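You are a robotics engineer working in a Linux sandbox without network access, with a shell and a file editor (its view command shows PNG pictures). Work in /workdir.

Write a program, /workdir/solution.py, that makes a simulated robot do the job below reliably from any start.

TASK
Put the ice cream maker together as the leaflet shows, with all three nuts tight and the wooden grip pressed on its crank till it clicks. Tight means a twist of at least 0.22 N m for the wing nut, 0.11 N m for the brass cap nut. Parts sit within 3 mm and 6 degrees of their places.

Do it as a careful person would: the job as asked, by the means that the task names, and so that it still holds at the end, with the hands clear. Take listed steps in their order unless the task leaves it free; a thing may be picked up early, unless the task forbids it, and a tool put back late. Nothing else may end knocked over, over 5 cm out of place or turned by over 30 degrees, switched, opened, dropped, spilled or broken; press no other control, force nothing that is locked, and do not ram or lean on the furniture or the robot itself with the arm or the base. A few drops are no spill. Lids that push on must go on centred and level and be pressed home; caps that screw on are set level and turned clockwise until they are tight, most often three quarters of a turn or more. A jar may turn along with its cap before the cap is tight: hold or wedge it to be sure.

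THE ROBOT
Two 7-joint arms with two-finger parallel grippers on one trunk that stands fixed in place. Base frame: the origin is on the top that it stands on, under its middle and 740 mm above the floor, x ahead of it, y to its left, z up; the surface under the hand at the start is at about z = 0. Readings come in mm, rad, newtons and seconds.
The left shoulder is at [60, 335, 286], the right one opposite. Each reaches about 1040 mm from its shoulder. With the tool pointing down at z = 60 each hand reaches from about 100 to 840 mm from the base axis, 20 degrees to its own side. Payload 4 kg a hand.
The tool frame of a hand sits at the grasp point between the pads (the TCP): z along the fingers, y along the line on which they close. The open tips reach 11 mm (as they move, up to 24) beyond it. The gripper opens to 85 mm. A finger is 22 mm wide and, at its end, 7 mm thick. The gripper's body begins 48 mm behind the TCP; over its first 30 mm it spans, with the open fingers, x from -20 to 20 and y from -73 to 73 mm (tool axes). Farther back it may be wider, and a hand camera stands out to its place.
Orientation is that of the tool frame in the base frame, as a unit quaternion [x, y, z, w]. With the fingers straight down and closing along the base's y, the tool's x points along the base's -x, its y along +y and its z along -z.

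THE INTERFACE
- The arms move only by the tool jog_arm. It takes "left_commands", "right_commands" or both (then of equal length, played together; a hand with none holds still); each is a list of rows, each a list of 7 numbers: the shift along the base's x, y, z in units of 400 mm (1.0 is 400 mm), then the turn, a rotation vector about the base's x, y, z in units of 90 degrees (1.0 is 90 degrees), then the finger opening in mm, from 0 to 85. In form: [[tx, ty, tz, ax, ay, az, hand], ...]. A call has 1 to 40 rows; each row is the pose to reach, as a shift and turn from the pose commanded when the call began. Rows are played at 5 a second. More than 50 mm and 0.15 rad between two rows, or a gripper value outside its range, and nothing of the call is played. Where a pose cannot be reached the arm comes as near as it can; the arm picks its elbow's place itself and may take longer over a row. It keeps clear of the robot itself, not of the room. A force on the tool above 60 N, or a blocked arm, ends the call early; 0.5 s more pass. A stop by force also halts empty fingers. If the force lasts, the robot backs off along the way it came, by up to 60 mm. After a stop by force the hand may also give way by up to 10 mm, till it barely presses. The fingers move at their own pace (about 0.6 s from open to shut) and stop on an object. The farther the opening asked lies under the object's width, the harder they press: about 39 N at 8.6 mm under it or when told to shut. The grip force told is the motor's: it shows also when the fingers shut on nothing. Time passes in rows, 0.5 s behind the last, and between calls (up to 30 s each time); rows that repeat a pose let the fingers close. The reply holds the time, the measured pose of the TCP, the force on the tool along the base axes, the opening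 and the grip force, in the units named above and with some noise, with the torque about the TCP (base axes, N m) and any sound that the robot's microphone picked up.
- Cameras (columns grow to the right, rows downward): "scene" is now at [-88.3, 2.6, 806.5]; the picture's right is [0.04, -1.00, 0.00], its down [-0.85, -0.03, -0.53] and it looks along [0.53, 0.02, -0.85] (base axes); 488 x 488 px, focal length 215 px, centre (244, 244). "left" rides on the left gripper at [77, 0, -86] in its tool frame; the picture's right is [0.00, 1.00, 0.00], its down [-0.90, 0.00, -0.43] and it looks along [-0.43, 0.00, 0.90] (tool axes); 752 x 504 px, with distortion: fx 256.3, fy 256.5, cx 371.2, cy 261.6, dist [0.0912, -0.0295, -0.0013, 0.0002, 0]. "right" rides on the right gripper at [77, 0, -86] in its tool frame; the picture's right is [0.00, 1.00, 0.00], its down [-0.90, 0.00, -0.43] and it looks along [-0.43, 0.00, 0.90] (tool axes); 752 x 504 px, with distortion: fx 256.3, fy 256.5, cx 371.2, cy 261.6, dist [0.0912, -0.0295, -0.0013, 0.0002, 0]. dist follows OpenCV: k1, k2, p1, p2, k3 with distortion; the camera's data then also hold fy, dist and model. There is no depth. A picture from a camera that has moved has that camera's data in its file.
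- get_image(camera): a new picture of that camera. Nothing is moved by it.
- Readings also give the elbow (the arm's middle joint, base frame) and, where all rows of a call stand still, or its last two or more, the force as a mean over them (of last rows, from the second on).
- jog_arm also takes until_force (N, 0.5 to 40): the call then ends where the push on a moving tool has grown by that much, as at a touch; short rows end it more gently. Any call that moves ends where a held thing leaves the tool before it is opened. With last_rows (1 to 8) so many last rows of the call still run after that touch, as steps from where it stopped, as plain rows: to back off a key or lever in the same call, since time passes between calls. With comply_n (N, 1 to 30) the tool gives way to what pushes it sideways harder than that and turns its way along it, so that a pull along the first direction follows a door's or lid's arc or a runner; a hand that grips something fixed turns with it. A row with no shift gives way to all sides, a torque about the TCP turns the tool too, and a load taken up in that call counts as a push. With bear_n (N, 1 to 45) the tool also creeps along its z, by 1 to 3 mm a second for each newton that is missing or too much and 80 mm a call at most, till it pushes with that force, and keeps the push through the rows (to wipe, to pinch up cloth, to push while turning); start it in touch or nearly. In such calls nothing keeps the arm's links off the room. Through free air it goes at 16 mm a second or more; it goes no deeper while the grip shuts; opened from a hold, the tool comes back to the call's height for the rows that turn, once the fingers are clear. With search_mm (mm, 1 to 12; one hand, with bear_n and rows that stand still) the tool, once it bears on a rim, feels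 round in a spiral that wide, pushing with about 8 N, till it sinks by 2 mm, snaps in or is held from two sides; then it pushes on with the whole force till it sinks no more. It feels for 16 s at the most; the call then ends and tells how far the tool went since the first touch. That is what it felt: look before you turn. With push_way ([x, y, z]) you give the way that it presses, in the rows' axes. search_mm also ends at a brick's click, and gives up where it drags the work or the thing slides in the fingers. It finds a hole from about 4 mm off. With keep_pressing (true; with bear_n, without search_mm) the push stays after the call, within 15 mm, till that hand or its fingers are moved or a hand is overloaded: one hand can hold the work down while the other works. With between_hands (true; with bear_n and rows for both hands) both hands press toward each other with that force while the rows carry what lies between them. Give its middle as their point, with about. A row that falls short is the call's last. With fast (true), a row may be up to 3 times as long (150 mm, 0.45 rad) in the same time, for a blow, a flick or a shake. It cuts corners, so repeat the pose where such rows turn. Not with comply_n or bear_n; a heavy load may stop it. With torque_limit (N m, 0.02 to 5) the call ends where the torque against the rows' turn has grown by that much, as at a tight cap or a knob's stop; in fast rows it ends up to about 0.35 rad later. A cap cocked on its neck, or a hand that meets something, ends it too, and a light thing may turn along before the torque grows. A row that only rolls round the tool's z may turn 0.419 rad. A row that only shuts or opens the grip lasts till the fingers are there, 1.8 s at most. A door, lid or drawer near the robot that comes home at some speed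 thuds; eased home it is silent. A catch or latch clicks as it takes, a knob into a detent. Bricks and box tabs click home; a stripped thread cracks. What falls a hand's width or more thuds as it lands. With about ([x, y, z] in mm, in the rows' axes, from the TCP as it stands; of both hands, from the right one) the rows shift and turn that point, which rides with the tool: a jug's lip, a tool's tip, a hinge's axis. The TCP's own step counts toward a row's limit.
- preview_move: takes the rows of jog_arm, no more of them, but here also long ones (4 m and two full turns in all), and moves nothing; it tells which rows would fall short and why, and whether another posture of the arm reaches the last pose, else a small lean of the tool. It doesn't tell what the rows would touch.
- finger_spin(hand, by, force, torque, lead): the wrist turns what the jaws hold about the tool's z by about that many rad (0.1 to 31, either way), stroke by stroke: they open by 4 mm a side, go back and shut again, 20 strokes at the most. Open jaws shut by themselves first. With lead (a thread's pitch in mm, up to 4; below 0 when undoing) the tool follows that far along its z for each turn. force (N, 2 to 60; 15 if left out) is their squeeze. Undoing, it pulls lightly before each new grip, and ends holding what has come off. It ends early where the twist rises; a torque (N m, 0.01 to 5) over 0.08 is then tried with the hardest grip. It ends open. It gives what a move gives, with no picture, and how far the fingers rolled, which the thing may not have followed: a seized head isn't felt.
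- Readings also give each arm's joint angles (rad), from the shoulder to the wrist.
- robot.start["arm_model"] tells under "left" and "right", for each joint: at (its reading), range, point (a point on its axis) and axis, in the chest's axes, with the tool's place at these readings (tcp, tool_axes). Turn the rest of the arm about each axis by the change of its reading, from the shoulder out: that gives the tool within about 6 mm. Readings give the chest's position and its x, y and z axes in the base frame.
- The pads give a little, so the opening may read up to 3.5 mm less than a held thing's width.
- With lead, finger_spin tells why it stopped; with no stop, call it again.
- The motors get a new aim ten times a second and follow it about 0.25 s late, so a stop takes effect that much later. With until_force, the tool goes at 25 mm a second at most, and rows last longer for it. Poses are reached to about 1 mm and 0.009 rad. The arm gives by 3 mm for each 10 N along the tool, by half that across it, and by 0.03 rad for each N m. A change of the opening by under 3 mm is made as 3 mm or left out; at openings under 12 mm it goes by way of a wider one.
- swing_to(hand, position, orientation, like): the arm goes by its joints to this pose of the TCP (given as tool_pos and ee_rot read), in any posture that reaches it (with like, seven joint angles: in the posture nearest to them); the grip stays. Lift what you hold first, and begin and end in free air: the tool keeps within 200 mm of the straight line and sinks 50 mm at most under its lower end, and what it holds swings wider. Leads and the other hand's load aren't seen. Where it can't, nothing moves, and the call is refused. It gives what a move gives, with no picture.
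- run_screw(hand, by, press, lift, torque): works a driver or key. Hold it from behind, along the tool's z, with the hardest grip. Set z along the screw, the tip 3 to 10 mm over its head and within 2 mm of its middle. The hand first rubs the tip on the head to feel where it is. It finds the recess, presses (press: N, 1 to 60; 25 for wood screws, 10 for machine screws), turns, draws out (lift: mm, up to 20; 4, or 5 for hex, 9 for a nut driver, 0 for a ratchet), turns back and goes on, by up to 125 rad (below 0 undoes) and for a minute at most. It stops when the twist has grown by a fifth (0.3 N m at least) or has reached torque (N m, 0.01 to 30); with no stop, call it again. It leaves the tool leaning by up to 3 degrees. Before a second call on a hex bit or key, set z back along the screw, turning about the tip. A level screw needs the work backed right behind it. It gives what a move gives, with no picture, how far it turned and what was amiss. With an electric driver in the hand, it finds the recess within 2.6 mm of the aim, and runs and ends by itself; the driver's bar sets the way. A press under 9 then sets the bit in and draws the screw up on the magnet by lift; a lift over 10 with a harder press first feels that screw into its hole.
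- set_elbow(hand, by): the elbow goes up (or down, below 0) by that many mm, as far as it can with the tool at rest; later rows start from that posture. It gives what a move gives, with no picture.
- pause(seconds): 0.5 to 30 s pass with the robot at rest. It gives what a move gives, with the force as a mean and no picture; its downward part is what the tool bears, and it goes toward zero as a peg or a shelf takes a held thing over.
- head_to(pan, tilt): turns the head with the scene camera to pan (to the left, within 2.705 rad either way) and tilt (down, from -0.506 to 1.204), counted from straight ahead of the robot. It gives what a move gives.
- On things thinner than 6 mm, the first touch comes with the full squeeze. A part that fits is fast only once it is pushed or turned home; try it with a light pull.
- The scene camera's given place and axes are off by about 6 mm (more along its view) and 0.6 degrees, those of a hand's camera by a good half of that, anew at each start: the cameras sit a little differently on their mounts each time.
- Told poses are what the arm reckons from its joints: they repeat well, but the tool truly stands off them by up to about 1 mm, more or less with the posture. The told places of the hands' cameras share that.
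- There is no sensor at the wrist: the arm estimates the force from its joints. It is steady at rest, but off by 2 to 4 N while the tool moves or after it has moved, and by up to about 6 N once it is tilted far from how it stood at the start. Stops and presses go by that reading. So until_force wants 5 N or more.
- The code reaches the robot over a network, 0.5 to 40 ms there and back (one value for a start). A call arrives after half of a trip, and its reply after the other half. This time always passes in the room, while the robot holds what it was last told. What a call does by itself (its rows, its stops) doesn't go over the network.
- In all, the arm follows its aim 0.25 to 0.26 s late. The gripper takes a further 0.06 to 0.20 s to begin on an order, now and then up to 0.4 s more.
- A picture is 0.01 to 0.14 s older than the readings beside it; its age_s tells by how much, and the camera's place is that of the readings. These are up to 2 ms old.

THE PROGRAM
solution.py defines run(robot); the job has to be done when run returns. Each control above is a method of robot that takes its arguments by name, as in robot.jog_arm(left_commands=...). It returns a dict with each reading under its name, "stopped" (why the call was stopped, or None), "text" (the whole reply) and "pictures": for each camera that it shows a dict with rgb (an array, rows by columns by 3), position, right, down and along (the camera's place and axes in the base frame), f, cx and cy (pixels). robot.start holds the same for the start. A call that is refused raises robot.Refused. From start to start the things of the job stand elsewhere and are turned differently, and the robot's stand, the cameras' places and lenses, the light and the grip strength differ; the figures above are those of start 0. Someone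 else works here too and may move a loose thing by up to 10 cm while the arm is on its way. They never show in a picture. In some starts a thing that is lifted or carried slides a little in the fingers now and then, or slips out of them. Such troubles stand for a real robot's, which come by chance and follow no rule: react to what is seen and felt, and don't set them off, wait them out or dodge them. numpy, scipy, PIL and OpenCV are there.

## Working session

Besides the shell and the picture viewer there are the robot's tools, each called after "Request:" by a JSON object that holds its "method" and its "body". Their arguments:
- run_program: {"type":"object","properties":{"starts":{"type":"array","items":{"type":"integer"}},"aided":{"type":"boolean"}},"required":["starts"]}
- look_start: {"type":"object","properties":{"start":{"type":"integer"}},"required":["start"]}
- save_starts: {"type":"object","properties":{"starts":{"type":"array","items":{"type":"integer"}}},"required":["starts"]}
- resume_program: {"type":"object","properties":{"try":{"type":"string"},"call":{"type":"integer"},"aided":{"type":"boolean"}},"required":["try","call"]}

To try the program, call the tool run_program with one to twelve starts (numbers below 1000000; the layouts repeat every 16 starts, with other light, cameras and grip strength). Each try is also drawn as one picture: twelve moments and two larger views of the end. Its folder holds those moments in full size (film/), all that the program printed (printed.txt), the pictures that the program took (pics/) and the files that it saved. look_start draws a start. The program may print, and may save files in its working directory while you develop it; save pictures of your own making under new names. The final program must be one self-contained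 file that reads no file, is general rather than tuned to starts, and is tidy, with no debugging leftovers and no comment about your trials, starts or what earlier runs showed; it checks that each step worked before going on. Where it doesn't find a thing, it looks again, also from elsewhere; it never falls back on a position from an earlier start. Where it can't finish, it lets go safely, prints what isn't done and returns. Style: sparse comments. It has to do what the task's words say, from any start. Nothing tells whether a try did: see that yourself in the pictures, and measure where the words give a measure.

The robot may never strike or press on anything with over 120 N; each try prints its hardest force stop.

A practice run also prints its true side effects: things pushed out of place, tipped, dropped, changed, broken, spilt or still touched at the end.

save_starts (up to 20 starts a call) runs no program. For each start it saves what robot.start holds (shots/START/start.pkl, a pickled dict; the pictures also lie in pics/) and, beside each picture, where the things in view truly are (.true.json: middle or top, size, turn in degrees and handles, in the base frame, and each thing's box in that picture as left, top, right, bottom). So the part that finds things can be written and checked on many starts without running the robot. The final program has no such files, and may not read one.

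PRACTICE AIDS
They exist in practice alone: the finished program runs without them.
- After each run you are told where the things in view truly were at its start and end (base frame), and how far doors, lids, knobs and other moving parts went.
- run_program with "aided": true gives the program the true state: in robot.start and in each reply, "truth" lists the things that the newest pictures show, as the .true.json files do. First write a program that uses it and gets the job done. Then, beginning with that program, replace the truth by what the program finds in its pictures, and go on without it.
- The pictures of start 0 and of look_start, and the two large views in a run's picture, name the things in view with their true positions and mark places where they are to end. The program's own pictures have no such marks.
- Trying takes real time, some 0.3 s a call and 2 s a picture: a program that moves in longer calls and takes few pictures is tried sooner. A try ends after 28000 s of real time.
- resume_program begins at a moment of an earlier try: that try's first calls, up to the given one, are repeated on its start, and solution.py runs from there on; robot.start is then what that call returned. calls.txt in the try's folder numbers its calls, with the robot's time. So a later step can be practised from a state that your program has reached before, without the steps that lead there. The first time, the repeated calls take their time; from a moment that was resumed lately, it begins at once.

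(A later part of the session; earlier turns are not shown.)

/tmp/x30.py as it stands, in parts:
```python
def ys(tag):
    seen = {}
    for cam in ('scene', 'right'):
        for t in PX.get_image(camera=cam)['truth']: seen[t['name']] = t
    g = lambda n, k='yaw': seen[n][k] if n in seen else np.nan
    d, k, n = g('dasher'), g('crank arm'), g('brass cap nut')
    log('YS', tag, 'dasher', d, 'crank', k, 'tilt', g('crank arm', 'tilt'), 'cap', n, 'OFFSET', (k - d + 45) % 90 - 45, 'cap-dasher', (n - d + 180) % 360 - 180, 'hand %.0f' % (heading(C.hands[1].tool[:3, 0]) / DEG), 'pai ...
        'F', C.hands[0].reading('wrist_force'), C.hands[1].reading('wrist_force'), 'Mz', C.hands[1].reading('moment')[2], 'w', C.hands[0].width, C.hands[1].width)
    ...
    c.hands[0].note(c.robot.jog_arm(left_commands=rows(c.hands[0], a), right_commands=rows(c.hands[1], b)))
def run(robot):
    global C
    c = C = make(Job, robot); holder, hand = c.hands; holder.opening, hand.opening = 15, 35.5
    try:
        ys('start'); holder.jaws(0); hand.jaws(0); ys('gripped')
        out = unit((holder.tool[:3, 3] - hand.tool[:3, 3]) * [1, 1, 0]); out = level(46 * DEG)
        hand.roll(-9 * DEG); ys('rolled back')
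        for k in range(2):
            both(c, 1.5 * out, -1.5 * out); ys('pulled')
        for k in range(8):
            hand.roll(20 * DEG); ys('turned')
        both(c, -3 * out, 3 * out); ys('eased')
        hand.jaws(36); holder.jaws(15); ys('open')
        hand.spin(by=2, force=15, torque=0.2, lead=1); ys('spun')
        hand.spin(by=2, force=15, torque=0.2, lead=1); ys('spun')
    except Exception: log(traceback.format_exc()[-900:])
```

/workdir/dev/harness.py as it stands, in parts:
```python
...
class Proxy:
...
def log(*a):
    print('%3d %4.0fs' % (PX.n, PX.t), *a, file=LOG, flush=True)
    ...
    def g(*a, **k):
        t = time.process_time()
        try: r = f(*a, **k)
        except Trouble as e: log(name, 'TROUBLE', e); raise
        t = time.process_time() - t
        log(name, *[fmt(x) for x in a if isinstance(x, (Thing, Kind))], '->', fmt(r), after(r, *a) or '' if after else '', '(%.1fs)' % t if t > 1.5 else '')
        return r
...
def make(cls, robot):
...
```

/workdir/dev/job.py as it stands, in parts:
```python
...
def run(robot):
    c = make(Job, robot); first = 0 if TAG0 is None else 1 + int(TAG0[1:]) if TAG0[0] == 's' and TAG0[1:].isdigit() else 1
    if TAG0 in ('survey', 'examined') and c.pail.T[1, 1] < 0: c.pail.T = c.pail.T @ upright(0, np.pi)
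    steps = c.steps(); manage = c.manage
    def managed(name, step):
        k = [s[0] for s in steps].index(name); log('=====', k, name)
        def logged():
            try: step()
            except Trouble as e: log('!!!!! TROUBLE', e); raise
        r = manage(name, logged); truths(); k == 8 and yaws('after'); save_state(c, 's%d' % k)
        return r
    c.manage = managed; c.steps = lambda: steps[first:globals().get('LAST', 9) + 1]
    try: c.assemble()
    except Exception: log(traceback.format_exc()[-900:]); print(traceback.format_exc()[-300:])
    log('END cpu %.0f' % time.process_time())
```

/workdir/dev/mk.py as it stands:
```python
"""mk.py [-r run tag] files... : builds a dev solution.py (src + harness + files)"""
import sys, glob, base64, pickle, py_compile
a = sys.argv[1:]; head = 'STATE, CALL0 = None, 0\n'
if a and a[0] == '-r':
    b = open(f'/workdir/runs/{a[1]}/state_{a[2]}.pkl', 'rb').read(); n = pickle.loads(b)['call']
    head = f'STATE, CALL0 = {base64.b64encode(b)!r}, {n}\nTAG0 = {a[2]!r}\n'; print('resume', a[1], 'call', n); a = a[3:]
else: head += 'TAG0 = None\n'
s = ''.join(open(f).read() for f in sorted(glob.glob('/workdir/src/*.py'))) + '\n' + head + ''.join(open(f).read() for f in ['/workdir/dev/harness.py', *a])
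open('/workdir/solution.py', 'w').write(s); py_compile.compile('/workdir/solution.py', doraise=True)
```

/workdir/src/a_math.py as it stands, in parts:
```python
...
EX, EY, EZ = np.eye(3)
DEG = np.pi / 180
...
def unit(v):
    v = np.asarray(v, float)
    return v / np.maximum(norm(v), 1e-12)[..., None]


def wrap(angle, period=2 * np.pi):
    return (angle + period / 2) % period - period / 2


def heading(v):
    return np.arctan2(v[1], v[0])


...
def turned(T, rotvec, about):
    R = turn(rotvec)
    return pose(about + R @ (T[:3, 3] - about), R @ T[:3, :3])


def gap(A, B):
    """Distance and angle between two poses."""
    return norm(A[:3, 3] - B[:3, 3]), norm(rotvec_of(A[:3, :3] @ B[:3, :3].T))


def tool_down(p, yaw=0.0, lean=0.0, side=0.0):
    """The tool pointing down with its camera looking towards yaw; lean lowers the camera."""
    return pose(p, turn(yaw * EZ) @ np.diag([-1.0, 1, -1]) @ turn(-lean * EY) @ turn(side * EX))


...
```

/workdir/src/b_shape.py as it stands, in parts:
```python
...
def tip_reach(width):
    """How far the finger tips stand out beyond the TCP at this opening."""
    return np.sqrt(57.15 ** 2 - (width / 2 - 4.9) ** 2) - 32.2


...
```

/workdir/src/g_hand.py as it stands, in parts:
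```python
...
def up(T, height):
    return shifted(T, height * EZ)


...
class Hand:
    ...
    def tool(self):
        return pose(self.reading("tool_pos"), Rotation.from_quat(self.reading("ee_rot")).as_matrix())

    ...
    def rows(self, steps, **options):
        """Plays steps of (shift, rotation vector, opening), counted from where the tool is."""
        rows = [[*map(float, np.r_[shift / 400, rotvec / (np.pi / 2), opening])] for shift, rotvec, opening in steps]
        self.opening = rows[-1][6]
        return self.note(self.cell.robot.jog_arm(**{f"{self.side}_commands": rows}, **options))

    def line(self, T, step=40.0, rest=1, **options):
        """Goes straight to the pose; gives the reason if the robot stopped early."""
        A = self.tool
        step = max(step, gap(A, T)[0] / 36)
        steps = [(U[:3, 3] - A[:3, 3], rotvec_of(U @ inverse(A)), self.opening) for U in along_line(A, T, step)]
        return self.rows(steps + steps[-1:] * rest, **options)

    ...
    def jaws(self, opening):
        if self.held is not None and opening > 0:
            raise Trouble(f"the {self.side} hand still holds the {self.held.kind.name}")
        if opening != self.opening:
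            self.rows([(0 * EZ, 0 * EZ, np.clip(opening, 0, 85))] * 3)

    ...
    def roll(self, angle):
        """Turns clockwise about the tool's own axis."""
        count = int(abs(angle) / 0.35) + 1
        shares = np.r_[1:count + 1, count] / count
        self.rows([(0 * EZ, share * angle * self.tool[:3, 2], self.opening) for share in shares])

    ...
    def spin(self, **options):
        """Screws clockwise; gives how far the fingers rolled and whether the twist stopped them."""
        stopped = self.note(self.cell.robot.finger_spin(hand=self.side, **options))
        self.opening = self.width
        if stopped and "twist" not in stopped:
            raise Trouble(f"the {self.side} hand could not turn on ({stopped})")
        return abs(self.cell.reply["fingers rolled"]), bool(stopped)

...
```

```bash
cd /workdir; cut -c1-220 runs/045_start25/log.txt; sort -k2 -n /tmp/mem.log | tail -2
```

```text
557    0s YS start dasher -55.0 crank 44.0 tilt 0 cap -71.0 OFFSET 9.0 cap-dasher -16.0 hand -38 pail [385.0, -23.0, 104.0] F [-1.  -2.3 -1.3] [ 0.2 -1.1 -0.8] Mz -0.11 w 14.4 35.9
561 1757s YS gripped dasher -52.0 crank 47.0 tilt 0 cap -69.0 OFFSET 9.0 cap-dasher -17.0 hand -37 pail [385.0, -23.0, 104.0] F [ 0.1 -1.5 -1.5] [-0.8 -2.1 -0.4] Mz -0.08 w 7.4 23.8
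564 1758s YS rolled back dasher -52.0 crank 47.0 tilt 0 cap -60.0 OFFSET 9.0 cap-dasher -8.0 hand -29 pail [385.0, -23.0, 104.0] F [-0.1 -1.6 -1.5] [-1.5 -1.7  0.7] Mz -0.14 w 7.4 23.8
565 1759s      jog_arm l {} [435.6, 37.8, 234.3] F [-3.1, -4.9, -1.6] Mz 0.01 w 7.4   
567 1759s YS pulled dasher -52.0 crank 47.0 tilt 0 cap -59.0 OFFSET 9.0 cap-dasher -7.0 hand -28 pail [385.0, -23.0, 104.0] F [-3.1 -4.9 -1.6] [0.8 1.7 0.2] Mz -0.19 w 7.4 23.8
568 1761s      jog_arm l {} [435.4, 37.6, 234.3] F [-4.0, -6.5, -1.6] Mz -0.03 w 7.4   
570 1761s YS pulled dasher -52.0 crank 47.0 tilt 0 cap -60.0 OFFSET 9.0 cap-dasher -8.0 hand -28 pail [385.0, -23.0, 104.0] F [-4.  -6.5 -1.6] [2.1 2.8 0.3] Mz -0.17 w 7.4 23.8
573 1762s YS turned dasher -52.0 crank 47.0 tilt 0 cap -80.0 OFFSET 9.0 cap-dasher -28.0 hand -48 pail [385.0, -23.0, 104.0] F [-4.2 -5.5 -1.7] [ 2.5  1.  -0.7] Mz -0.08 w 7.4 23.8
576 1763s YS turned dasher -52.0 crank 47.0 tilt 0 cap -100.0 OFFSET 9.0 cap-dasher -48.0 hand -68 pail [385.0, -23.0, 104.0] F [-3.7 -6.  -1.6] [3.2 3.6 1. ] Mz 0.12 w 7.4 23.8
579 1764s YS turned dasher -52.0 crank 47.0 tilt 0 cap -120.0 OFFSET 9.0 cap-dasher -68.0 hand -88 pail [385.0, -23.0, 104.0] F [-2.9 -6.7 -2. ] [2.8 3.1 1.1] Mz 0.04 w 7.4 23.8
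582 1765s YS turned dasher -53.0 crank 46.0 tilt 0 cap -140.0 OFFSET 9.0 cap-dasher -87.0 hand -108 pail [385.0, -23.0, 104.0] F [-2.  -7.4 -2.1] [ 3.5  1.9 -0.7] Mz 0.14 w 7.4 23.8
585 1766s YS turned dasher -53.0 crank 46.0 tilt 0 cap -159.0 OFFSET 9.0 cap-dasher -106.0 hand -128 pail [385.0, -23.0, 104.0] F [-2.4 -7.5 -1.4] [2.6 2.5 1.6] Mz 0.21 w 7.4 23.8
588 1767s YS turned dasher -53.0 crank 46.0 tilt 0 cap -176.0 OFFSET 9.0 cap-dasher -123.0 hand -148 pail [385.0, -23.0, 104.0] F [-1.5 -7.9 -1.7] [2.2 3.5 0. ] Mz 0.22 w 7.4 24.2
591 1768s YS turned dasher -52.0 crank 47.0 tilt 0 cap -176.0 OFFSET 9.0 cap-dasher -124.0 hand -168 pail [385.0, -23.0, 104.0] F [-1.1 -6.8 -2.1] [-2.1  0.8 -0.7] Mz 0.17 w 7.4 23.8
594 1769s YS turned dasher -52.0 crank 47.0 tilt 0 cap -176.0 OFFSET 9.0 cap-dasher -124.0 hand 172 pail [385.0, -23.0, 104.0] F [-0.3 -7.6 -2.2] [-1.7  1.9  3.3] Mz 0.3 w 7.4 23.8
595 1770s      jog_arm l {} [436.7, 38.2, 234.1] F [2.4, -3.7, -2.3] Mz -0.15 w 7.4   
597 1770s YS eased dasher -52.0 crank 47.0 tilt 0 cap -176.0 OFFSET 9.0 cap-dasher -124.0 hand 172 pail [385.0, -23.0, 104.0] F [ 2.4 -3.7 -2.3] [-7.2 -5.1  2. ] Mz 0.14 w 7.4 23.8
601 1774s YS open dasher -52.0 crank 47.0 tilt 0 cap -175.0 OFFSET 9.0 cap-dasher -123.0 hand 172 pail [385.0, -23.0, 104.0] F [-1.4 -2.2 -2.2] [-0.8 -2.8  1.1] Mz 0.02 w 14.4 35.9
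602 1793s      finger_spin r {'by': 2, 'force': 15, 'torque': 0.2, 'lead': 1} [383.8, -21.6, 246.2] F [1.4, 0.0, -0.5] Mz -0.12 w 36.3 [ 1.6  0.8  1.6  1.6 -0.8  1.5 -1.5] the twist at the wrist rose to the torque asked 
604 1793s YS spun dasher -53.0 crank 46.0 tilt 0 cap -177.0 OFFSET 9.0 cap-dasher -124.0 hand -89 pail [385.0, -23.0, 104.0] F [-1.5 -2.8 -1.5] [ 1.4  0.  -0.5] Mz -0.12 w 14.4 36.3
605 1804s      finger_spin r {'by': 2, 'force': 15, 'torque': 0.2, 'lead': 1} [383.8, -21.7, 246.2] F [-0.8, -0.5, -0.9] Mz -0.24 w 35.9 [ 1.6  0.8  1.6  1.6 -0.8  1.5 -1.7] the twist at the wrist rose to the torque aske
607 1804s YS spun dasher -54.0 crank 45.0 tilt 0 cap -178.0 OFFSET 9.0 cap-dasher -124.0 hand -101 pail [385.0, -23.0, 104.0] F [-1.2 -1.9  0. ] [-0.8 -0.5 -0.9] Mz -0.24 w 14.4 35.9sort: cannot read: /tmp/mem.log: No such file or directory
```

```bash
cd /workdir && sed -i "s/log('END cpu %.0f' % time.process_time())/import resource; log('END cpu %.0f mem %.0f' % (time.process_time(), resource.getrusage(resource.RUSAGE_SELF).ru_maxrss \/ 1024))/" dev/job.py && sed -n 612,619p runs/044_start25/calls.txt | cut -c1-100 && python3 - <<'E'
s=open('/tmp/x30.py').read()
s=s[:s.index('def run(robot)')].replace("'pail', g('ice cream pail', 'centre')","'capz', g('brass cap nut', 'foot_top_z'), 'crankz', g('crank arm', 'foot_top_z'), 'dz', g('dasher', 'foot_top_z')")
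open('/tmp/ys.py','w').write(s)
open('/tmp/x31.py','w').write(s+'''
def run(robot):
    global C
    c = C = make(Job, robot); holder, hand = c.hands; holder.opening, hand.opening = 15, 46
    try:
        ys('start'); holder.jaws(0); ys('gripped')
        for k in range(11):
            hand.jaws(36); hand.roll(-np.pi); hand.jaws(0); hand.roll(np.pi); hand.line(up(hand.tool, -0.5)); ys('turned %d' % k)
            hand.roll(-14 * DEG); ys('   back'); hand.roll(14 * DEG)
    except Exception: log(traceback.format_exc()[-900:])
''')
E
python3 dev/mk.py -r 044_start25 s7 /tmp/x31.py
```

```text
612 1571.1 s get_image
613 1572.3 s jog_arm
614 1573.4 s jog_arm
615 1576.1 s jog_arm
616 1577.6 s jog_arm
617 1578.7 s jog_arm
618 1579.8 s jog_arm
619 1630.9 s finger_spin
resume 044_start25 call 555
```

Request:
{"method": "resume_program", "body": {"try": "044_start25", "call": 618, "aided": true}}

```text
start 25: the program ran to its end; ended at 1712 s after 126 calls; force stops 0; side effects: ic crank is still touched; ic nut is still touched; picture: runs/046_start25/film.png
truly, at the start (base frame, mm): ice cream pail middle [382.0, -28.0, 104.0], turned 135.0 degrees; cream can middle [187.0, 113.0, 79.0], turned 126.0 degrees; dasher middle [158.0, 283.0, 36.0], turned 122.0 degrees; can lid middle [536.0, -192.0, 21.0], turned -132.0 degrees; cross frame middle [722.0, -192.0, 29.0], turned -135.0 degrees; crank arm middle [655.0, -82.0, 26.0], turned -159.0 degrees; wing nut middle [577.0, 111.0, 8.0], turned 28.0 degrees; wing nut middle [794.0, -211.0, 8.0], turned -102.0 degrees; brass cap nut middle [559.0, 56.0, 10.0], turned -126.0 degrees; crank grip middle [798.0, -49.0, 17.0], turned 30.0 degrees; ice cream maker leaflet middle [437.0, -412.0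, 133.0], turned 140.0 degrees; ice cream parts board middle [279.0, 251.0, 9.0], turned 135.0 degrees; ice cream parts board middle [661.0, -131.0, 9.0], turned 135.0 degrees
truly, at the end (base frame, mm): ice cream pail middle [385.0, -23.0, 104.0], turned 129.0 degrees; cream can middle [384.0, -24.0, 89.0], turned -1.0 degrees; dasher middle [385.0, -23.0, 124.0], turned -45.0 degrees; can lid middle [385.0, -23.0, 166.0], turned 68.0 degrees; cross frame middle [385.0, -22.0, 192.0], turned -52.0 degrees; crank arm middle [407.0, 2.0, 221.0], turned 48.0 degrees; wing nut middle [453.0, -109.0, 205.0], turned 57.0 degrees; wing nut middle [316.0, 63.0, 205.0], turned -178.0 degrees; brass cap nut middle [386.0, -22.0, 227.0], turned 103.0 degrees; crank grip middle [798.0, -49.0, 17.0], turned 30.0 degrees; ice cream parts board middle [279.0, 251.0, 9.0], turned 135.0 degrees; ice cream parts board middle [661.0, -131.0, 9.0], turned 135.0 degrees; ice cream maker leaflet middle [437.0, -412.0, 133.0], turned 140.0 degrees
truly, parts that move: toaster browning dial turns from 0 (shut) to 250 (open) degrees: 100 at the start, 100 to 100 on the way, 100 at the end; toaster cancel button slides from 0 (shut) to 2 (open) mm: -0 at the start, -0 to -0 on the way, -0 at the end
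```

```bash
cd /workdir; cut -c1-200 runs/046_start25/log.txt | sed 's/ F .*//'
```

```text
557    0s YS start dasher -44.0 crank 47.0 tilt 7 cap -74.0 OFFSET 1.0 cap-dasher -30.0 hand 143 capz [222.0, 242.0] crankz [196.0, 243.0] dz [20.0, 227.0]
560 1581s YS gripped dasher -43.0 crank 47.0 tilt 7 cap -73.0 OFFSET 0.0 cap-dasher -30.0 hand 143 capz [222.0, 242.0] crankz [197.0, 243.0] dz [20.0, 227.0]
562 1586s      jog_arm r {} [385.8, -22.7, 249.2]
567 1591s YS turned 0 dasher -44.0 crank 47.0 tilt 7 cap 106.0 OFFSET 1.0 cap-dasher 150.0 hand 101 capz [222.0, 242.0] crankz [197.0, 243.0] dz [20.0, 227.0]
570 1592s YS    back dasher -42.0 crank 48.0 tilt 7 cap 120.0 OFFSET 0.0 cap-dasher 162.0 hand 115 capz [222.0, 242.0] crankz [197.0, 243.0] dz [20.0, 227.0]
578 1602s YS turned 1 dasher -44.0 crank 47.0 tilt 7 cap -75.0 OFFSET 1.0 cap-dasher -31.0 hand 101 capz [221.0, 241.0] crankz [197.0, 243.0] dz [20.0, 227.0]
581 1603s YS    back dasher -41.0 crank 48.0 tilt 7 cap -61.0 OFFSET -1.0 cap-dasher -20.0 hand 115 capz [221.0, 241.0] crankz [197.0, 243.0] dz [20.0, 227.0]
589 1614s YS turned 2 dasher -44.0 crank 47.0 tilt 7 cap 104.0 OFFSET 1.0 cap-dasher 148.0 hand 101 capz [221.0, 241.0] crankz [197.0, 243.0] dz [20.0, 227.0]
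592 1615s YS    back dasher -42.0 crank 48.0 tilt 7 cap 118.0 OFFSET 0.0 cap-dasher 160.0 hand 115 capz [221.0, 241.0] crankz [197.0, 243.0] dz [20.0, 227.0]
600 1626s YS turned 3 dasher -44.0 crank 47.0 tilt 7 cap -76.0 OFFSET 1.0 cap-dasher -32.0 hand 101 capz [220.0, 240.0] crankz [197.0, 243.0] dz [20.0, 227.0]
603 1627s YS    back dasher -41.0 crank 47.0 tilt 7 cap -62.0 OFFSET -2.0 cap-dasher -21.0 hand 115 capz [220.0, 240.0] crankz [197.0, 243.0] dz [20.0, 227.0]
611 1638s YS turned 4 dasher -44.0 crank 47.0 tilt 7 cap 104.0 OFFSET 1.0 cap-dasher 148.0 hand 101 capz [220.0, 240.0] crankz [197.0, 243.0] dz [20.0, 227.0]
614 1639s YS    back dasher -42.0 crank 47.0 tilt 7 cap 118.0 OFFSET -1.0 cap-dasher 160.0 hand 115 capz [220.0, 240.0] crankz [197.0, 243.0] dz [20.0, 227.0]
622 1652s YS turned 5 dasher -44.0 crank 47.0 tilt 7 cap -76.0 OFFSET 1.0 cap-dasher -32.0 hand 101 capz [219.0, 240.0] crankz [197.0, 243.0] dz [20.0, 228.0]
625 1652s YS    back dasher -42.0 crank 47.0 tilt 7 cap -63.0 OFFSET -1.0 cap-dasher -21.0 hand 115 capz [220.0, 240.0] crankz [197.0, 243.0] dz [20.0, 228.0]
633 1664s YS turned 6 dasher -44.0 crank 47.0 tilt 6 cap 104.0 OFFSET 1.0 cap-dasher 148.0 hand 101 capz [219.0, 239.0] crankz [197.0, 243.0] dz [20.0, 227.0]
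636 1665s YS    back dasher -41.0 crank 48.0 tilt 6 cap 118.0 OFFSET -1.0 cap-dasher 159.0 hand 115 capz [219.0, 239.0] crankz [197.0, 242.0] dz [20.0, 227.0]
644 1675s YS turned 7 dasher -45.0 crank 47.0 tilt 6 cap -76.0 OFFSET 2.0 cap-dasher -31.0 hand 101 capz [219.0, 239.0] crankz [198.0, 242.0] dz [20.0, 228.0]
647 1676s YS    back dasher -41.0 crank 47.0 tilt 6 cap -62.0 OFFSET -2.0 cap-dasher -21.0 hand 115 capz [219.0, 239.0] crankz [198.0, 242.0] dz [20.0, 228.0]
655 1686s YS turned 8 dasher -45.0 crank 47.0 tilt 6 cap 104.0 OFFSET 2.0 cap-dasher 149.0 hand 101 capz [219.0, 239.0] crankz [198.0, 242.0] dz [21.0, 228.0]
658 1688s YS    back dasher -42.0 crank 48.0 tilt 6 cap 118.0 OFFSET 0.0 cap-dasher 160.0 hand 115 capz [219.0, 239.0] crankz [198.0, 242.0] dz [21.0, 228.0]
666 1698s YS turned 9 dasher -45.0 crank 47.0 tilt 5 cap -77.0 OFFSET 2.0 cap-dasher -32.0 hand 101 capz [218.0, 238.0] crankz [198.0, 242.0] dz [20.0, 228.0]
669 1699s YS    back dasher -45.0 crank 47.0 tilt 5 cap -63.0 OFFSET 2.0 cap-dasher -18.0 hand 115 capz [218.0, 238.0] crankz [198.0, 242.0] dz [20.0, 228.0]
677 1709s YS turned 10 dasher -45.0 crank 47.0 tilt 4 cap 102.0 OFFSET 2.0 cap-dasher 147.0 hand 101 capz [217.0, 238.0] crankz [200.0, 241.0] dz [20.0, 228.0]
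680 1711s YS    back dasher -44.0 crank 48.0 tilt 4 cap 117.0 OFFSET 2.0 cap-dasher 161.0 hand 115 capz [217.0, 238.0] crankz [200.0, 241.0] dz [20.0, 228.0]
```

```bash
cd /workdir && grep turned runs/046_start25/log.txt | sed 's/.*YS//; s/dasher.* F / F /' | cut -c1-120; tail -1 runs/046_start25/calls.txt | cut -c1-60; cat /tmp/ys.py > /tmp/x32.py; cat >> /tmp/x32.py <<'E'
def run(robot):
    global C
    c = C = make(Job, robot); holder, hand = c.hands; holder.opening, hand.opening = 0, 0
    try:
        for k in range(2):
            hand.jaws(36); hand.roll(-np.pi); hand.jaws(0)
            for j in range(6): hand.roll(np.pi / 6); ys('turned')
        holder.jaws(15); hand.jaws(36); ys('open'); hand.roll(-np.pi)
        for k in range(3): hand.spin(by=3, force=15, torque=0.2, lead=1); ys('spun')
    except Exception: log(traceback.format_exc()[-900:])
E
python3 dev/mk.py -r 044_start25 s7 /tmp/x32.py
```

```text
 turned 0  F [-2.3 -3.8 -1.3] [2.2 0.  0. ] Mz -0.1 w 7.4 23.8
 turned 1  F [-1.3 -2.6 -0.6] [ 2.1 -2.8  1.3] Mz 0.02 w 7.4 23.8
 turned 2  F [-0.5 -2.6  0.5] [ 0.1 -0.8  0.5] Mz 0.15 w 7.4 23.8
 turned 3  F [-1.2 -2.3  0. ] [-0.3 -0.4  0.5] Mz 0.2 w 7.4 23.8
 turned 4  F [-0.4 -3.7  0.5] [2.3 0.1 1.3] Mz 0.03 w 7.4 23.8
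 turned 5  F [ 0.8 -2.7  1.2] [-2.7 -2.2  0.1] Mz 0.02 w 7.4 23.8
 turned 6  F [ 0.  -3.7  2.8] [0.  0.3 3.1] Mz -0.12 w 7.4 23.8
 turned 7  F [ 0.  -3.   3.6] [ 0.6 -2.6 -0.6] Mz 0.04 w 7.4 23.8
 turned 8  F [-0.4 -3.8  3.4] [ 0.9  1.1 -1.2] Mz 0.02 w 7.4 23.8
 turned 9  F [-0.2 -3.2  5. ] [0.6 0.  0. ] Mz 0.07 w 7.4 23.8
 turned 10  F [-0.2 -3.7  7. ] [2.1 0.9 0.7] Mz 0.04 w 7.4 23.8
744 1711.7 s jog_arm
resume 044_start25 call 555
```

Request:
{"method": "resume_program", "body": {"try": "046_start25", "call": 744, "aided": true}}

```text
start 25: the program ran to its end; ended at 1782 s after 56 calls; force stops 0; side effects: none; picture: runs/047_start25/film.png
truly, at the start (base frame, mm): ice cream pail middle [382.0, -28.0, 104.0], turned 135.0 degrees; cream can middle [187.0, 113.0, 79.0], turned 126.0 degrees; dasher middle [158.0, 283.0, 36.0], turned 122.0 degrees; can lid middle [536.0, -192.0, 21.0], turned -132.0 degrees; cross frame middle [722.0, -192.0, 29.0], turned -135.0 degrees; crank arm middle [655.0, -82.0, 26.0], turned -159.0 degrees; wing nut middle [577.0, 111.0, 8.0], turned 28.0 degrees; wing nut middle [794.0, -211.0, 8.0], turned -102.0 degrees; brass cap nut middle [559.0, 56.0, 10.0], turned -126.0 degrees; crank grip middle [798.0, -49.0, 17.0], turned 30.0 degrees; ice cream maker leaflet middle [437.0, -412.0, 133.0], turned 140.0 degrees; ice cream parts board middle [279.0, 251.0, 9.0], turned 135.0 degrees; ice cream parts board middle [661.0, -131.0, 9.0], turned 135.0 degrees
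truly, at the end (base frame, mm): ice cream pail middle [385.0, -23.0, 104.0], turned 129.0 degrees; cream can middle [384.0, -24.0, 89.0], turned -1.0 degrees; dasher middle [384.0, -23.0, 123.0], turned -60.0 degrees; can lid middle [385.0, -23.0, 166.0], turned 68.0 degrees; cross frame middle [385.0, -22.0, 192.0], turned -52.0 degrees; crank arm middle [408.0, 1.0, 221.0], turned 44.0 degrees; wing nut middle [453.0, -109.0, 205.0], turned 58.0 degrees; wing nut middle [316.0, 63.0, 205.0], turned -178.0 degrees; brass cap nut middle [385.0, -21.0, 226.0], turned -90.0 degrees; ice cream parts board middle [279.0, 251.0, 9.0], turned 135.0 degrees; ice cream parts board middle [661.0, -131.0, 9.0], turned 135.0 degrees; ice cream maker leaflet middle [437.0, -412.0, 133.0], turned 140.0 degrees
```

```bash
cd /workdir; sed 's/.*YS//; s/capz.*dz/dz/; s/  */ /g' runs/047_start25/log.txt | cut -c1-200
```

```text
 turned dasher -46.0 crank 47.0 tilt 3 cap 73.0 OFFSET 3.0 cap-dasher 119.0 hand -109 dz [19.0, 228.0] F [-0.1 -3.3 7.1] [-0.2 -2.3 0.2] Mz 0.01 w 7.4 23.8
 turned dasher -45.0 crank 47.0 tilt 3 cap 44.0 OFFSET 2.0 cap-dasher 89.0 hand -139 dz [20.0, 228.0] F [-0.2 -3.4 7.5] [ 1.3 -2.6 0.8] Mz 0.06 w 7.4 23.8
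 turned dasher -45.0 crank 47.0 tilt 3 cap 14.0 OFFSET 2.0 cap-dasher 59.0 hand -169 dz [20.0, 228.0] F [ 0. -3.8 7.8] [1.1 0.7 0. ] Mz 0.15 w 7.4 23.8
 turned dasher -45.0 crank 47.0 tilt 2 cap -16.0 OFFSET 2.0 cap-dasher 29.0 hand 161 dz [20.0, 228.0] F [ 0.2 -4.2 8.3] [-0.8 -0.4 1.1] Mz 0.09 w 7.4 23.8
 turned dasher -46.0 crank 46.0 tilt 2 cap -43.0 OFFSET 2.0 cap-dasher 3.0 hand 131 dz [20.0, 228.0] F [ 1.1 -5.1 7.6] [-0.2 1.3 0.1] Mz 0.27 w 7.4 24.2
 turned dasher -46.0 crank 46.0 tilt 2 cap -44.0 OFFSET 2.0 cap-dasher 2.0 hand 101 dz [19.0, 228.0] F [ 0.3 -4.6 7.7] [ 1.1 -4. -0.7] Mz 0.04 w 7.4 23.8
 turned dasher -47.0 crank 45.0 tilt 2 cap -45.0 OFFSET 2.0 cap-dasher 2.0 hand -109 dz [19.0, 228.0] F [ 1.5 -5.3 7.4] [-0.6 0.6 -0.9] Mz 0.29 w 7.4 24.2
 turned dasher -46.0 crank 46.0 tilt 2 cap -45.0 OFFSET 2.0 cap-dasher 1.0 hand -139 dz [19.0, 228.0] F [ 1.6 -5. 6.9] [-4.1 0.7 1.5] Mz 0.33 w 7.4 23.8
 turned dasher -45.0 crank 47.0 tilt 2 cap -44.0 OFFSET 2.0 cap-dasher 1.0 hand -169 dz [20.0, 228.0] F [ 1.3 -4.3 7.1] [-0.9 1.6 0.5] Mz 0.07 w 7.4 23.8
 turned dasher -46.0 crank 46.0 tilt 2 cap -44.0 OFFSET 2.0 cap-dasher 2.0 hand 161 dz [20.0, 228.0] F [ 2.4 -5.3 7.1] [ 0.3 2.1 -0.8] Mz 0.03 w 7.4 24.6
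 turned dasher -46.0 crank 46.0 tilt 2 cap -45.0 OFFSET 2.0 cap-dasher 1.0 hand 131 dz [19.0, 228.0] F [ 2.4 -5.5 7.2] [0.8 1.9 0.1] Mz 0.18 w 7.4 23.8
 turned dasher -46.0 crank 46.0 tilt 2 cap -44.0 OFFSET 2.0 cap-dasher 2.0 hand 101 dz [19.0, 228.0] F [ 1.5 -4.9 7.3] [ 1.5 -0.7 0.6] Mz -0.05 w 7.4 24.2
 open dasher -46.0 crank 45.0 tilt 1 cap -45.0 OFFSET 1.0 cap-dasher 1.0 hand 101 dz [19.0, 228.0] F [ 0.8 -2.8 -0.8] [ 0. -0.7 -0.3] Mz -0.08 w 15.2 35.9
603 1759s finger_spin r {'by': 3, 'force': 15, 'torque': 0.2, 'lead': 1} [385.1, -20.8, 243.9] F [-1.9, -1.4, -1.5] Mz 0.03 w 36.3 [ 0.1 1.1 -1.8 1.6 1.1 1.8 2.2] the twist at the wrist rose to the to
 spun dasher -60.0 crank 42.0 tilt 1 cap -90.0 OFFSET 12.0 cap-dasher -30.0 hand -133 dz [19.0, 228.0] F [ 0.3 -2.7 -1.4] [-1.9 -1.4 -1.5] Mz 0.03 w 15.2 36.3
606 1770s finger_spin r {'by': 3, 'force': 15, 'torque': 0.2, 'lead': 1} [385.1, -20.9, 243.8] F [-0.5, -3.0, 1.5] Mz -0.04 w 35.5 [ 0. 1.1 -1.8 1.6 1.1 1.7 2.1] the twist at the wrist rose to the tor
 spun dasher -58.0 crank 45.0 tilt 1 cap -89.0 OFFSET 13.0 cap-dasher -31.0 hand -142 dz [19.0, 228.0] F [-0.4 -3.4 -1.5] [-0.5 -3. 1.5] Mz -0.04 w 15.2 35.5
609 1782s finger_spin r {'by': 3, 'force': 15, 'torque': 0.2, 'lead': 1} [385.2, -20.9, 243.7] F [1.5, -0.9, 0.3] Mz 0.02 w 35.9 [ 0. 1. -1.7 1.6 1.1 1.7 1.9] the twist at the wrist rose to the torque
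 spun dasher -60.0 crank 44.0 tilt 1 cap -90.0 OFFSET 14.0 cap-dasher -30.0 hand -153 dz [19.0, 228.0] F [-0.3 -3.2 0. ] [ 1.5 -0.9 0.3] Mz 0.02 w 15.2 35.9
```

```bash
cd /workdir && cat /tmp/ys.py > /tmp/x32.py; cat >> /tmp/x32.py <<'E'
def run(robot):
    global C
    c = C = make(Job, robot); holder, hand = c.hands; holder.opening, hand.opening = 0, 0
    try:
        def lift(z): holder.rows([(z * EZ, 0 * EZ, 0)] * 3)
        hand.jaws(36); hand.roll(-np.pi - 2); hand.jaws(0)
        lift(2); ys('lifted')
        for j in range(10):
            lift(0.5 if j < 8 else 0); hand.roll(np.pi / 6 if j < 6 else np.pi / 7); ys('turned z %.1f' % holder.tool[2, 3])
        hand.jaws(36); ys('open')
        hand.roll(-2); hand.jaws(0)
        for j in range(3): hand.roll(np.pi / 9); ys('turned')
        centre = np.r_[hand.tool[:2, 3], 0]
        for j in range(5):
            holder.line(turned(holder.tool, -5 * DEG * EZ, centre), step=2, rest=2); ys('crank')
    except Exception: log(traceback.format_exc()[-900:])
E
python3 dev/mk.py -r 044_start25 s7 /tmp/x32.py
```

```text
resume 044_start25 call 555
```

Request:
{"method": "resume_program", "body": {"try": "046_start25", "call": 744, "aided": true}}

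```text
start 25: the program ran to its end; ended at 1759 s after 75 calls; force stops 0; side effects: ic crank is still touched; ic nut is still touched; picture: runs/048_start25/film.png
truly, at the start (base frame, mm): ice cream pail middle [382.0, -28.0, 104.0], turned 135.0 degrees; cream can middle [187.0, 113.0, 79.0], turned 126.0 degrees; dasher middle [158.0, 283.0, 36.0], turned 122.0 degrees; can lid middle [536.0, -192.0, 21.0], turned -132.0 degrees; cross frame middle [722.0, -192.0, 29.0], turned -135.0 degrees; crank arm middle [655.0, -82.0, 26.0], turned -159.0 degrees; wing nut middle [577.0, 111.0, 8.0], turned 28.0 degrees; wing nut middle [794.0, -211.0, 8.0], turned -102.0 degrees; brass cap nut middle [559.0, 56.0, 10.0], turned -126.0 degrees; crank grip middle [798.0, -49.0, 17.0], turned 30.0 degrees; ice cream maker leaflet middle [437.0, -412.0, 133.0], turned 140.0 degrees; ice cream parts board middle [279.0, 251.0, 9.0], turned 135.0 degrees; ice cream parts board middle [661.0, -131.0, 9.0], turned 135.0 degrees
truly, at the end (base frame, mm): ice cream pail middle [385.0, -23.0, 104.0], turned 129.0 degrees; cream can middle [384.0, -23.0, 89.0], turned -1.0 degrees; dasher middle [385.0, -22.0, 123.0], turned -74.0 degrees; can lid middle [385.0, -22.0, 166.0], turned 68.0 degrees; cross frame middle [385.0, -22.0, 192.0], turned -52.0 degrees; crank arm middle [415.0, -9.0, 222.0], turned 23.0 degrees; wing nut middle [453.0, -109.0, 205.0], turned 58.0 degrees; wing nut middle [316.0, 63.0, 205.0], turned -178.0 degrees; brass cap nut middle [385.0, -21.0, 226.0], turned -88.0 degrees; ice cream parts board middle [661.0, -131.0, 9.0], turned 135.0 degrees; ice cream parts board middle [279.0, 251.0, 9.0], turned 135.0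 degrees; ice cream maker leaflet middle [437.0, -412.0, 133.0], turned 140.0 degrees
```

```bash
cd /workdir; sed 's/.*YS//; s/capz.*F \[/F [/; s/  */ /g' runs/048_start25/log.txt | cut -c1-200
```

```text
557 1717s jog_arm r {} [385.1, -23.3, 243.9] F [-0.5, -1.9, -0.6] Mz 0.06 w 36.3 {'right hand out of reach, approached as far as the arm can': 'row 10 (row 10: joint 6, 7 at its end (1 is at the shoul
 lifted dasher -45.0 crank 47.0 tilt 3 cap 103.0 OFFSET 2.0 cap-dasher 148.0 hand -77 F [-0.6 -3.1 4.8] [ 1.5 -0.7 -0.4] Mz 0.06 w 7.4 23.8
 turned z 237.4 dasher -46.0 crank 47.0 tilt 3 cap 73.0 OFFSET 3.0 cap-dasher 119.0 hand -107 F [-0.4 -3.3 3.2] [ 1.1 -1.2 -0.4] Mz 0.0 w 7.4 23.8
 turned z 237.7 dasher -46.0 crank 47.0 tilt 2 cap 43.0 OFFSET 3.0 cap-dasher 89.0 hand -137 F [-0.4 -4.9 2.1] [ 0. -0.5 -0.6] Mz 0.08 w 7.4 23.8
 turned z 238.2 dasher -46.0 crank 48.0 tilt 2 cap 13.0 OFFSET 4.0 cap-dasher 59.0 hand -168 F [-1.1 -5. 2.5] [1.9 0.1 0.9] Mz 0.1 w 7.4 23.8
 turned z 238.4 dasher -46.0 crank 48.0 tilt 2 cap -17.0 OFFSET 4.0 cap-dasher 29.0 hand 162 F [-1.1 -5.4 3.3] [0.8 0.9 0.1] Mz 0.09 w 7.4 23.8
 turned z 238.7 dasher -46.0 crank 48.0 tilt 1 cap -47.0 OFFSET 4.0 cap-dasher -1.0 hand 132 F [-2.6 -5.9 1.6] [ 1.9 0. -1.2] Mz 0.03 w 7.4 23.8
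 turned z 238.7 dasher -47.0 crank 47.0 tilt 1 cap -77.0 OFFSET 4.0 cap-dasher -30.0 hand 102 F [-1.5 -6. 1.7] [0.8 1.8 0.1] Mz 0.12 w 7.4 23.8
 turned z 239.5 dasher -57.0 crank 46.0 tilt 1 cap -88.0 OFFSET 13.0 cap-dasher -31.0 hand 77 F [ 0.2 -7.1 0.8] [-1.1 -0.7 1.7] Mz 0.08 w 7.4 23.8
 turned z 239.3 dasher -57.0 crank 47.0 tilt 1 cap -87.0 OFFSET 14.0 cap-dasher -30.0 hand 51 F [ 0.1 -5.7 -0.3] [-1.3 -2.1 1.5] Mz 0.16 w 7.4 23.8
 turned z 239.2 dasher -58.0 crank 47.0 tilt 1 cap -88.0 OFFSET 15.0 cap-dasher -30.0 hand 26 F [ 0.3 -6.2 -0.6] [-0.8 0.7 1.3] Mz 0.25 w 7.4 24.2
 turned z 239.1 dasher -58.0 crank 47.0 tilt 1 cap -88.0 OFFSET 15.0 cap-dasher -30.0 hand -0 F [ 0.1 -6. -0.9] [1.2 3.3 0.1] Mz 0.13 w 7.4 23.8
 open dasher -55.0 crank 48.0 tilt 1 cap -85.0 OFFSET 13.0 cap-dasher -30.0 hand -1 F [-1.1 -4.4 -1.1] [0.5 0. 1.1] Mz -0.07 w 7.4 36.3
 turned dasher -56.0 crank 46.0 tilt 0 cap -86.0 OFFSET 12.0 cap-dasher -30.0 hand 95 F [-1.5 -5.9 -2.5] [1.7 0.8 2. ] Mz 0.29 w 7.4 23.8
 turned dasher -58.0 crank 46.0 tilt 0 cap -88.0 OFFSET 14.0 cap-dasher -30.0 hand 74 F [-0.5 -7. -2.3] [-0.8 0.1 0.8] Mz 0.33 w 7.4 24.2
 turned dasher -57.0 crank 47.0 tilt 0 cap -88.0 OFFSET 14.0 cap-dasher -31.0 hand 55 F [-1.2 -5.8 -1.5] [-1.6 0.1 -0.4] Mz 0.07 w 7.4 23.8
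 crank dasher -58.0 crank 43.0 tilt 0 cap -88.0 OFFSET 11.0 cap-dasher -30.0 hand 55 F [-3.4 -0.6 -2.6] [ 0.7 -0.2 -0.4] Mz -0.06 w 7.4 23.8
 crank dasher -63.0 crank 38.0 tilt 0 cap -88.0 OFFSET 11.0 cap-dasher -25.0 hand 55 F [-3.8 -1.7 -1.8] [ 1.1 0. -0.4] Mz -0.05 w 7.4 23.8
 crank dasher -66.0 crank 33.0 tilt 0 cap -88.0 OFFSET 9.0 cap-dasher -22.0 hand 54 F [-3.3 -0.4 -1.9] [ 1. -0.3 -0.3] Mz -0.07 w 7.4 23.8
 crank dasher -71.0 crank 28.0 tilt 0 cap -88.0 OFFSET 9.0 cap-dasher -17.0 hand 54 F [-2.9 -1.4 -1. ] [ 1.1 -0.6 -0.5] Mz -0.08 w 7.4 23.8
 crank dasher -74.0 crank 23.0 tilt 0 cap -88.0 OFFSET 7.0 cap-dasher -14.0 hand 55 F [-1.9 -0.6 0.2] [ 0.8 -0.7 -0.5] Mz -0.06 w 7.4 23.8
```

```bash
cd /workdir
python3 -c "
import cv2; im=cv2.imread('runs/044_start25/film.png'); print(im.shape); h,w=im.shape[:2]; cv2.imwrite('/tmp/m.png', im[int(h*0.55):])"
```

```text
(1000, 1280, 3)
```

View /tmp/m.png

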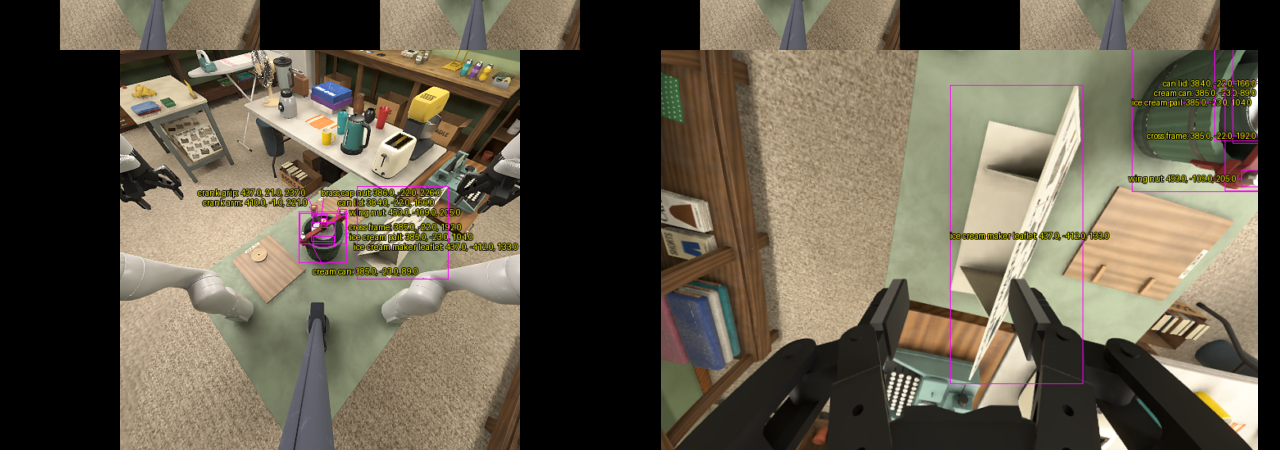

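```bash
cd /workdir && cat /tmp/ys.py > /tmp/x33.py; cat >> /tmp/x33.py <<'E'
def run(robot):
    global C
    c = C = make(Job, robot); holder, hand = c.hands; holder.opening, hand.opening = 15, 35.5
    try:
        centre = np.array([385, -22.3, 0])
        for k in range(2): hand.spin(by=4, force=15, torque=0.2, lead=1); ys('spun')
        hand.jaws(55); holder.jaws(0); ys('gripped')
        z = 0 * EZ
        for amp in (2, 4):
            holder.rows([(amp * s * EZ, z, 0) for s in (1, 1, -1, -1) * 4 + (0, 0)]); ys('rocked')
        hand.roll(-wrap(-142 * DEG - heading(hand.tool[:3, 0]), 2 * np.pi) if 0 else 0.0)
        a = wrap(heading(hand.tool[:3, 0]) + 142 * DEG, 2 * np.pi)
        if a > hand.roll_room: a -= 2 * np.pi
        log('roll', a, hand.roll_room); hand.roll(a)
        T = tool_down([385, -22.3, 194 + tip_reach(35)], 38 * DEG); log(gap(T, hand.tool))
        hand.line(T, step=4, rest=2, until_force=8); hand.jaws(0); ys('boss')
        for push in (4, 4, 4):
            out = unit((holder.tool[:3, 3] + 15 * holder.tool[:3, 2] - centre) * [1, 1, 0])
            holder.rows([(-push * s * unit(out + 0.28 * EZ), z, 0) for s in (0.5, 1, 1, 1)]); ys('pushed')
            for ang in (-3, -3, -3, 9):
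                A = holder.tool; B = turned(A, ang * DEG * EZ, centre)
                holder.rows([((B - A)[:3, 3] * s, ang * DEG * EZ * s, 0) for s in (0.5, 1, 1, 1)]); ys('   turned %d' % ang)
    except Exception: log(traceback.format_exc()[-900:])
E
python3 dev/mk.py -r 044_start25 s7 /tmp/x33.py
```

```text
resume 044_start25 call 555
```

Request:
{"method": "resume_program", "body": {"try": "044_start25", "call": 623, "aided": true}}

```text
start 25: the program ran to its end; ended at 1819 s after 67 calls; force stops 0; side effects: ic bridge is still touched; ic crank is still touched; picture: runs/049_start25/film.png
truly, at the start (base frame, mm): ice cream pail middle [382.0, -28.0, 104.0], turned 135.0 degrees; cream can middle [187.0, 113.0, 79.0], turned 126.0 degrees; dasher middle [158.0, 283.0, 36.0], turned 122.0 degrees; can lid middle [536.0, -192.0, 21.0], turned -132.0 degrees; cross frame middle [722.0, -192.0, 29.0], turned -135.0 degrees; crank arm middle [655.0, -82.0, 26.0], turned -159.0 degrees; wing nut middle [577.0, 111.0, 8.0], turned 28.0 degrees; wing nut middle [794.0, -211.0, 8.0], turned -102.0 degrees; brass cap nut middle [559.0, 56.0, 10.0], turned -126.0 degrees; crank grip middle [798.0, -49.0, 17.0], turned 30.0 degrees; ice cream maker leaflet middle [437.0, -412.0, 133.0], turned 140.0 degrees; ice cream parts board middle [279.0, 251.0, 9.0], turned 135.0 degrees; ice cream parts board middle [661.0, -131.0, 9.0], turned 135.0 degrees
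truly, at the end (base frame, mm): ice cream pail middle [384.0, -24.0, 104.0], turned 128.0 degrees; cream can middle [384.0, -24.0, 89.0], turned -1.0 degrees; dasher middle [383.0, -24.0, 123.0], turned -52.0 degrees; can lid middle [383.0, -23.0, 166.0], turned 68.0 degrees; cross frame middle [384.0, -23.0, 192.0], turned -52.0 degrees; crank arm middle [405.0, 0.0, 221.0], turned 47.0 degrees; wing nut middle [452.0, -110.0, 205.0], turned 57.0 degrees; wing nut middle [316.0, 62.0, 205.0], turned -179.0 degrees; brass cap nut middle [383.0, -24.0, 226.0], turned -176.0 degrees; ice cream parts board middle [279.0, 251.0, 9.0], turned 135.0 degrees; ice cream parts board middle [661.0, -131.0, 9.0], turned 135.0 degrees; ice cream maker leaflet middle [437.0, -412.0, 133.0], turned 140.0 degrees
```

```bash
cd /workdir; sed 's/.*YS//; s/capz.*F \[/F [/; s/  */ /g' runs/049_start25/log.txt | cut -c1-170
```

```text
556 1771s finger_spin r {'by': 4, 'force': 15, 'torque': 0.2, 'lead': 1} [384.6, -21.8, 246.2] F [-0.3, -2.0, 2.3] Mz 0.03 w 36.3 [ 1.2 0.4 0.7 1.6 -0.3 1.2 -2.1] the twi
 spun dasher -54.0 crank 45.0 tilt 1 cap -178.0 OFFSET 9.0 cap-dasher -124.0 hand -92 F [-0.4 -2.6 -1. ] [-0.3 -2. 2.3] Mz 0.03 w 14.4 36.3
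559 1782s finger_spin r {'by': 4, 'force': 15, 'torque': 0.2, 'lead': 1} [385.0, -20.9, 245.7] F [1.0, -1.9, 0.8] Mz -0.05 w 35.9 [ 1.2 0.4 0.7 1.6 -0.3 1.2 -2.2] the twi
 spun dasher -55.0 crank 44.0 tilt 1 cap -178.0 OFFSET 9.0 cap-dasher -123.0 hand -102 F [ 0.2 -2.4 -0.8] [ 1. -1.9 0.8] Mz -0.05 w 14.4 35.9
 gripped dasher -53.0 crank 47.0 tilt 0 cap -176.0 OFFSET 10.0 cap-dasher -123.0 hand -102 F [ 0.6 -2.8 -1. ] [ 0.9 -1.8 0.8] Mz -0.05 w 8.2 55.0
 rocked dasher -52.0 crank 47.0 tilt 0 cap -175.0 OFFSET 9.0 cap-dasher -123.0 hand -102 F [ 1. -1.3 -1.1] [ 1. -1.7 0.7] Mz -0.05 w 7.4 55.0
 rocked dasher -52.0 crank 48.0 tilt 0 cap -175.0 OFFSET 10.0 cap-dasher -123.0 hand -102 F [ 0.5 -1.8 -0.7] [ 0.9 -1.9 0.7] Mz -0.05 w 7.4 55.0
572 1794s roll 0.7021878918813727 0.8113300000000003
573 1795s (np.float64(28.28210154695748), np.float64(0.0031497326398432692))
574 1798s jog_arm r {'until_force': 8} [385.2, -22.8, 217.2] F [0.5, -3.1, 1.8] Mz 0.19 w 55.0 
 boss dasher -52.0 crank 48.0 tilt 0 cap -175.0 OFFSET 10.0 cap-dasher -123.0 hand -142 F [ 0.5 -1.6 -0.6] [ 0.9 -3.3 1.9] Mz 0.53 w 7.4 33.1
 pushed dasher -51.0 crank 48.0 tilt 0 cap -175.0 OFFSET 9.0 cap-dasher -124.0 hand -142 F [3.1 1.4 1.5] [ 0.1 -2.9 2.1] Mz -0.1 w 7.4 33.1
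 turned -3 dasher -54.0 crank 45.0 tilt 0 cap -177.0 OFFSET 9.0 cap-dasher -123.0 hand -142 F [2.3 2.1 3.5] [ 0.9 -3.3 1.9] Mz 0.51 w 7.4 33.1
 turned -3 dasher -57.0 crank 42.0 tilt 0 cap 180.0 OFFSET 9.0 cap-dasher -123.0 hand -142 F [1.5 1.9 3.5] [ 0. -2.9 2. ] Mz -0.05 w 7.4 33.1
 turned -3 dasher -60.0 crank 39.0 tilt 0 cap 177.0 OFFSET 9.0 cap-dasher -123.0 hand -142 F [3.6 0.6 3.3] [-0.1 -2.6 1.9] Mz 0.07 w 7.4 33.1
 turned 9 dasher -52.0 crank 47.0 tilt 0 cap -175.0 OFFSET 9.0 cap-dasher -123.0 hand -142 F [ 5.3 -1. 0.9] [-0.1 -2.7 2.1] Mz -0.04 w 7.4 33.1
 pushed dasher -52.0 crank 47.0 tilt 0 cap -175.0 OFFSET 9.0 cap-dasher -123.0 hand -142 F [7.4 2.9 3.5] [ 0.3 -3.8 1.8] Mz 0.1 w 7.4 33.1
 turned -3 dasher -55.0 crank 44.0 tilt 0 cap -178.0 OFFSET 9.0 cap-dasher -123.0 hand -142 F [8. 4.9 4.2] [-0.6 -4.4 1.8] Mz -0.05 w 7.4 33.1
 turned -3 dasher -57.0 crank 42.0 tilt 0 cap 180.0 OFFSET 9.0 cap-dasher -123.0 hand -142 F [7.2 6.4 4.1] [-0.3 -5. 1.7] Mz 0.46 w 7.4 33.1
 turned -3 dasher -60.0 crank 39.0 tilt 0 cap 177.0 OFFSET 9.0 cap-dasher -123.0 hand -142 F [8.5 4.8 4.9] [-0.2 -4.8 1.7] Mz 0.4 w 7.4 33.1
 turned 9 dasher -52.0 crank 47.0 tilt 0 cap -175.0 OFFSET 9.0 cap-dasher -123.0 hand -142 F [7.1 2.1 5.4] [-0.7 -4.9 2.2] Mz -0.14 w 7.4 33.1
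 pushed dasher -52.0 crank 47.0 tilt 0 cap -175.0 OFFSET 9.0 cap-dasher -123.0 hand -142 F [10.3 7. 8.5] [-1.1 -6.5 2.4] Mz 0.15 w 7.4 33.1
 turned -3 dasher -54.0 crank 45.0 tilt 0 cap -178.0 OFFSET 9.0 cap-dasher -124.0 hand -142 F [9. 7.3 7.8] [-1.1 -6.6 1.9] Mz 0.42 w 7.4 33.1
 turned -3 dasher -57.0 crank 42.0 tilt 0 cap 180.0 OFFSET 9.0 cap-dasher -123.0 hand -142 F [9.5 7.4 6.9] [-1.2 -6.8 2. ] Mz 0.16 w 7.4 33.1
 turned -3 dasher -60.0 crank 39.0 tilt 0 cap 177.0 OFFSET 9.0 cap-dasher -123.0 hand -142 F [10. 8.8 7.1] [-1.1 -6.8 1.9] Mz 0.11 w 7.4 33.1
 turned 9 dasher -52.0 crank 47.0 tilt 0 cap -176.0 OFFSET 9.0 cap-dasher -124.0 hand -142 F [8.8 4.9 7. ] [-1.9 -6.3 2.2] Mz -0.07 w 7.4 33.1
```

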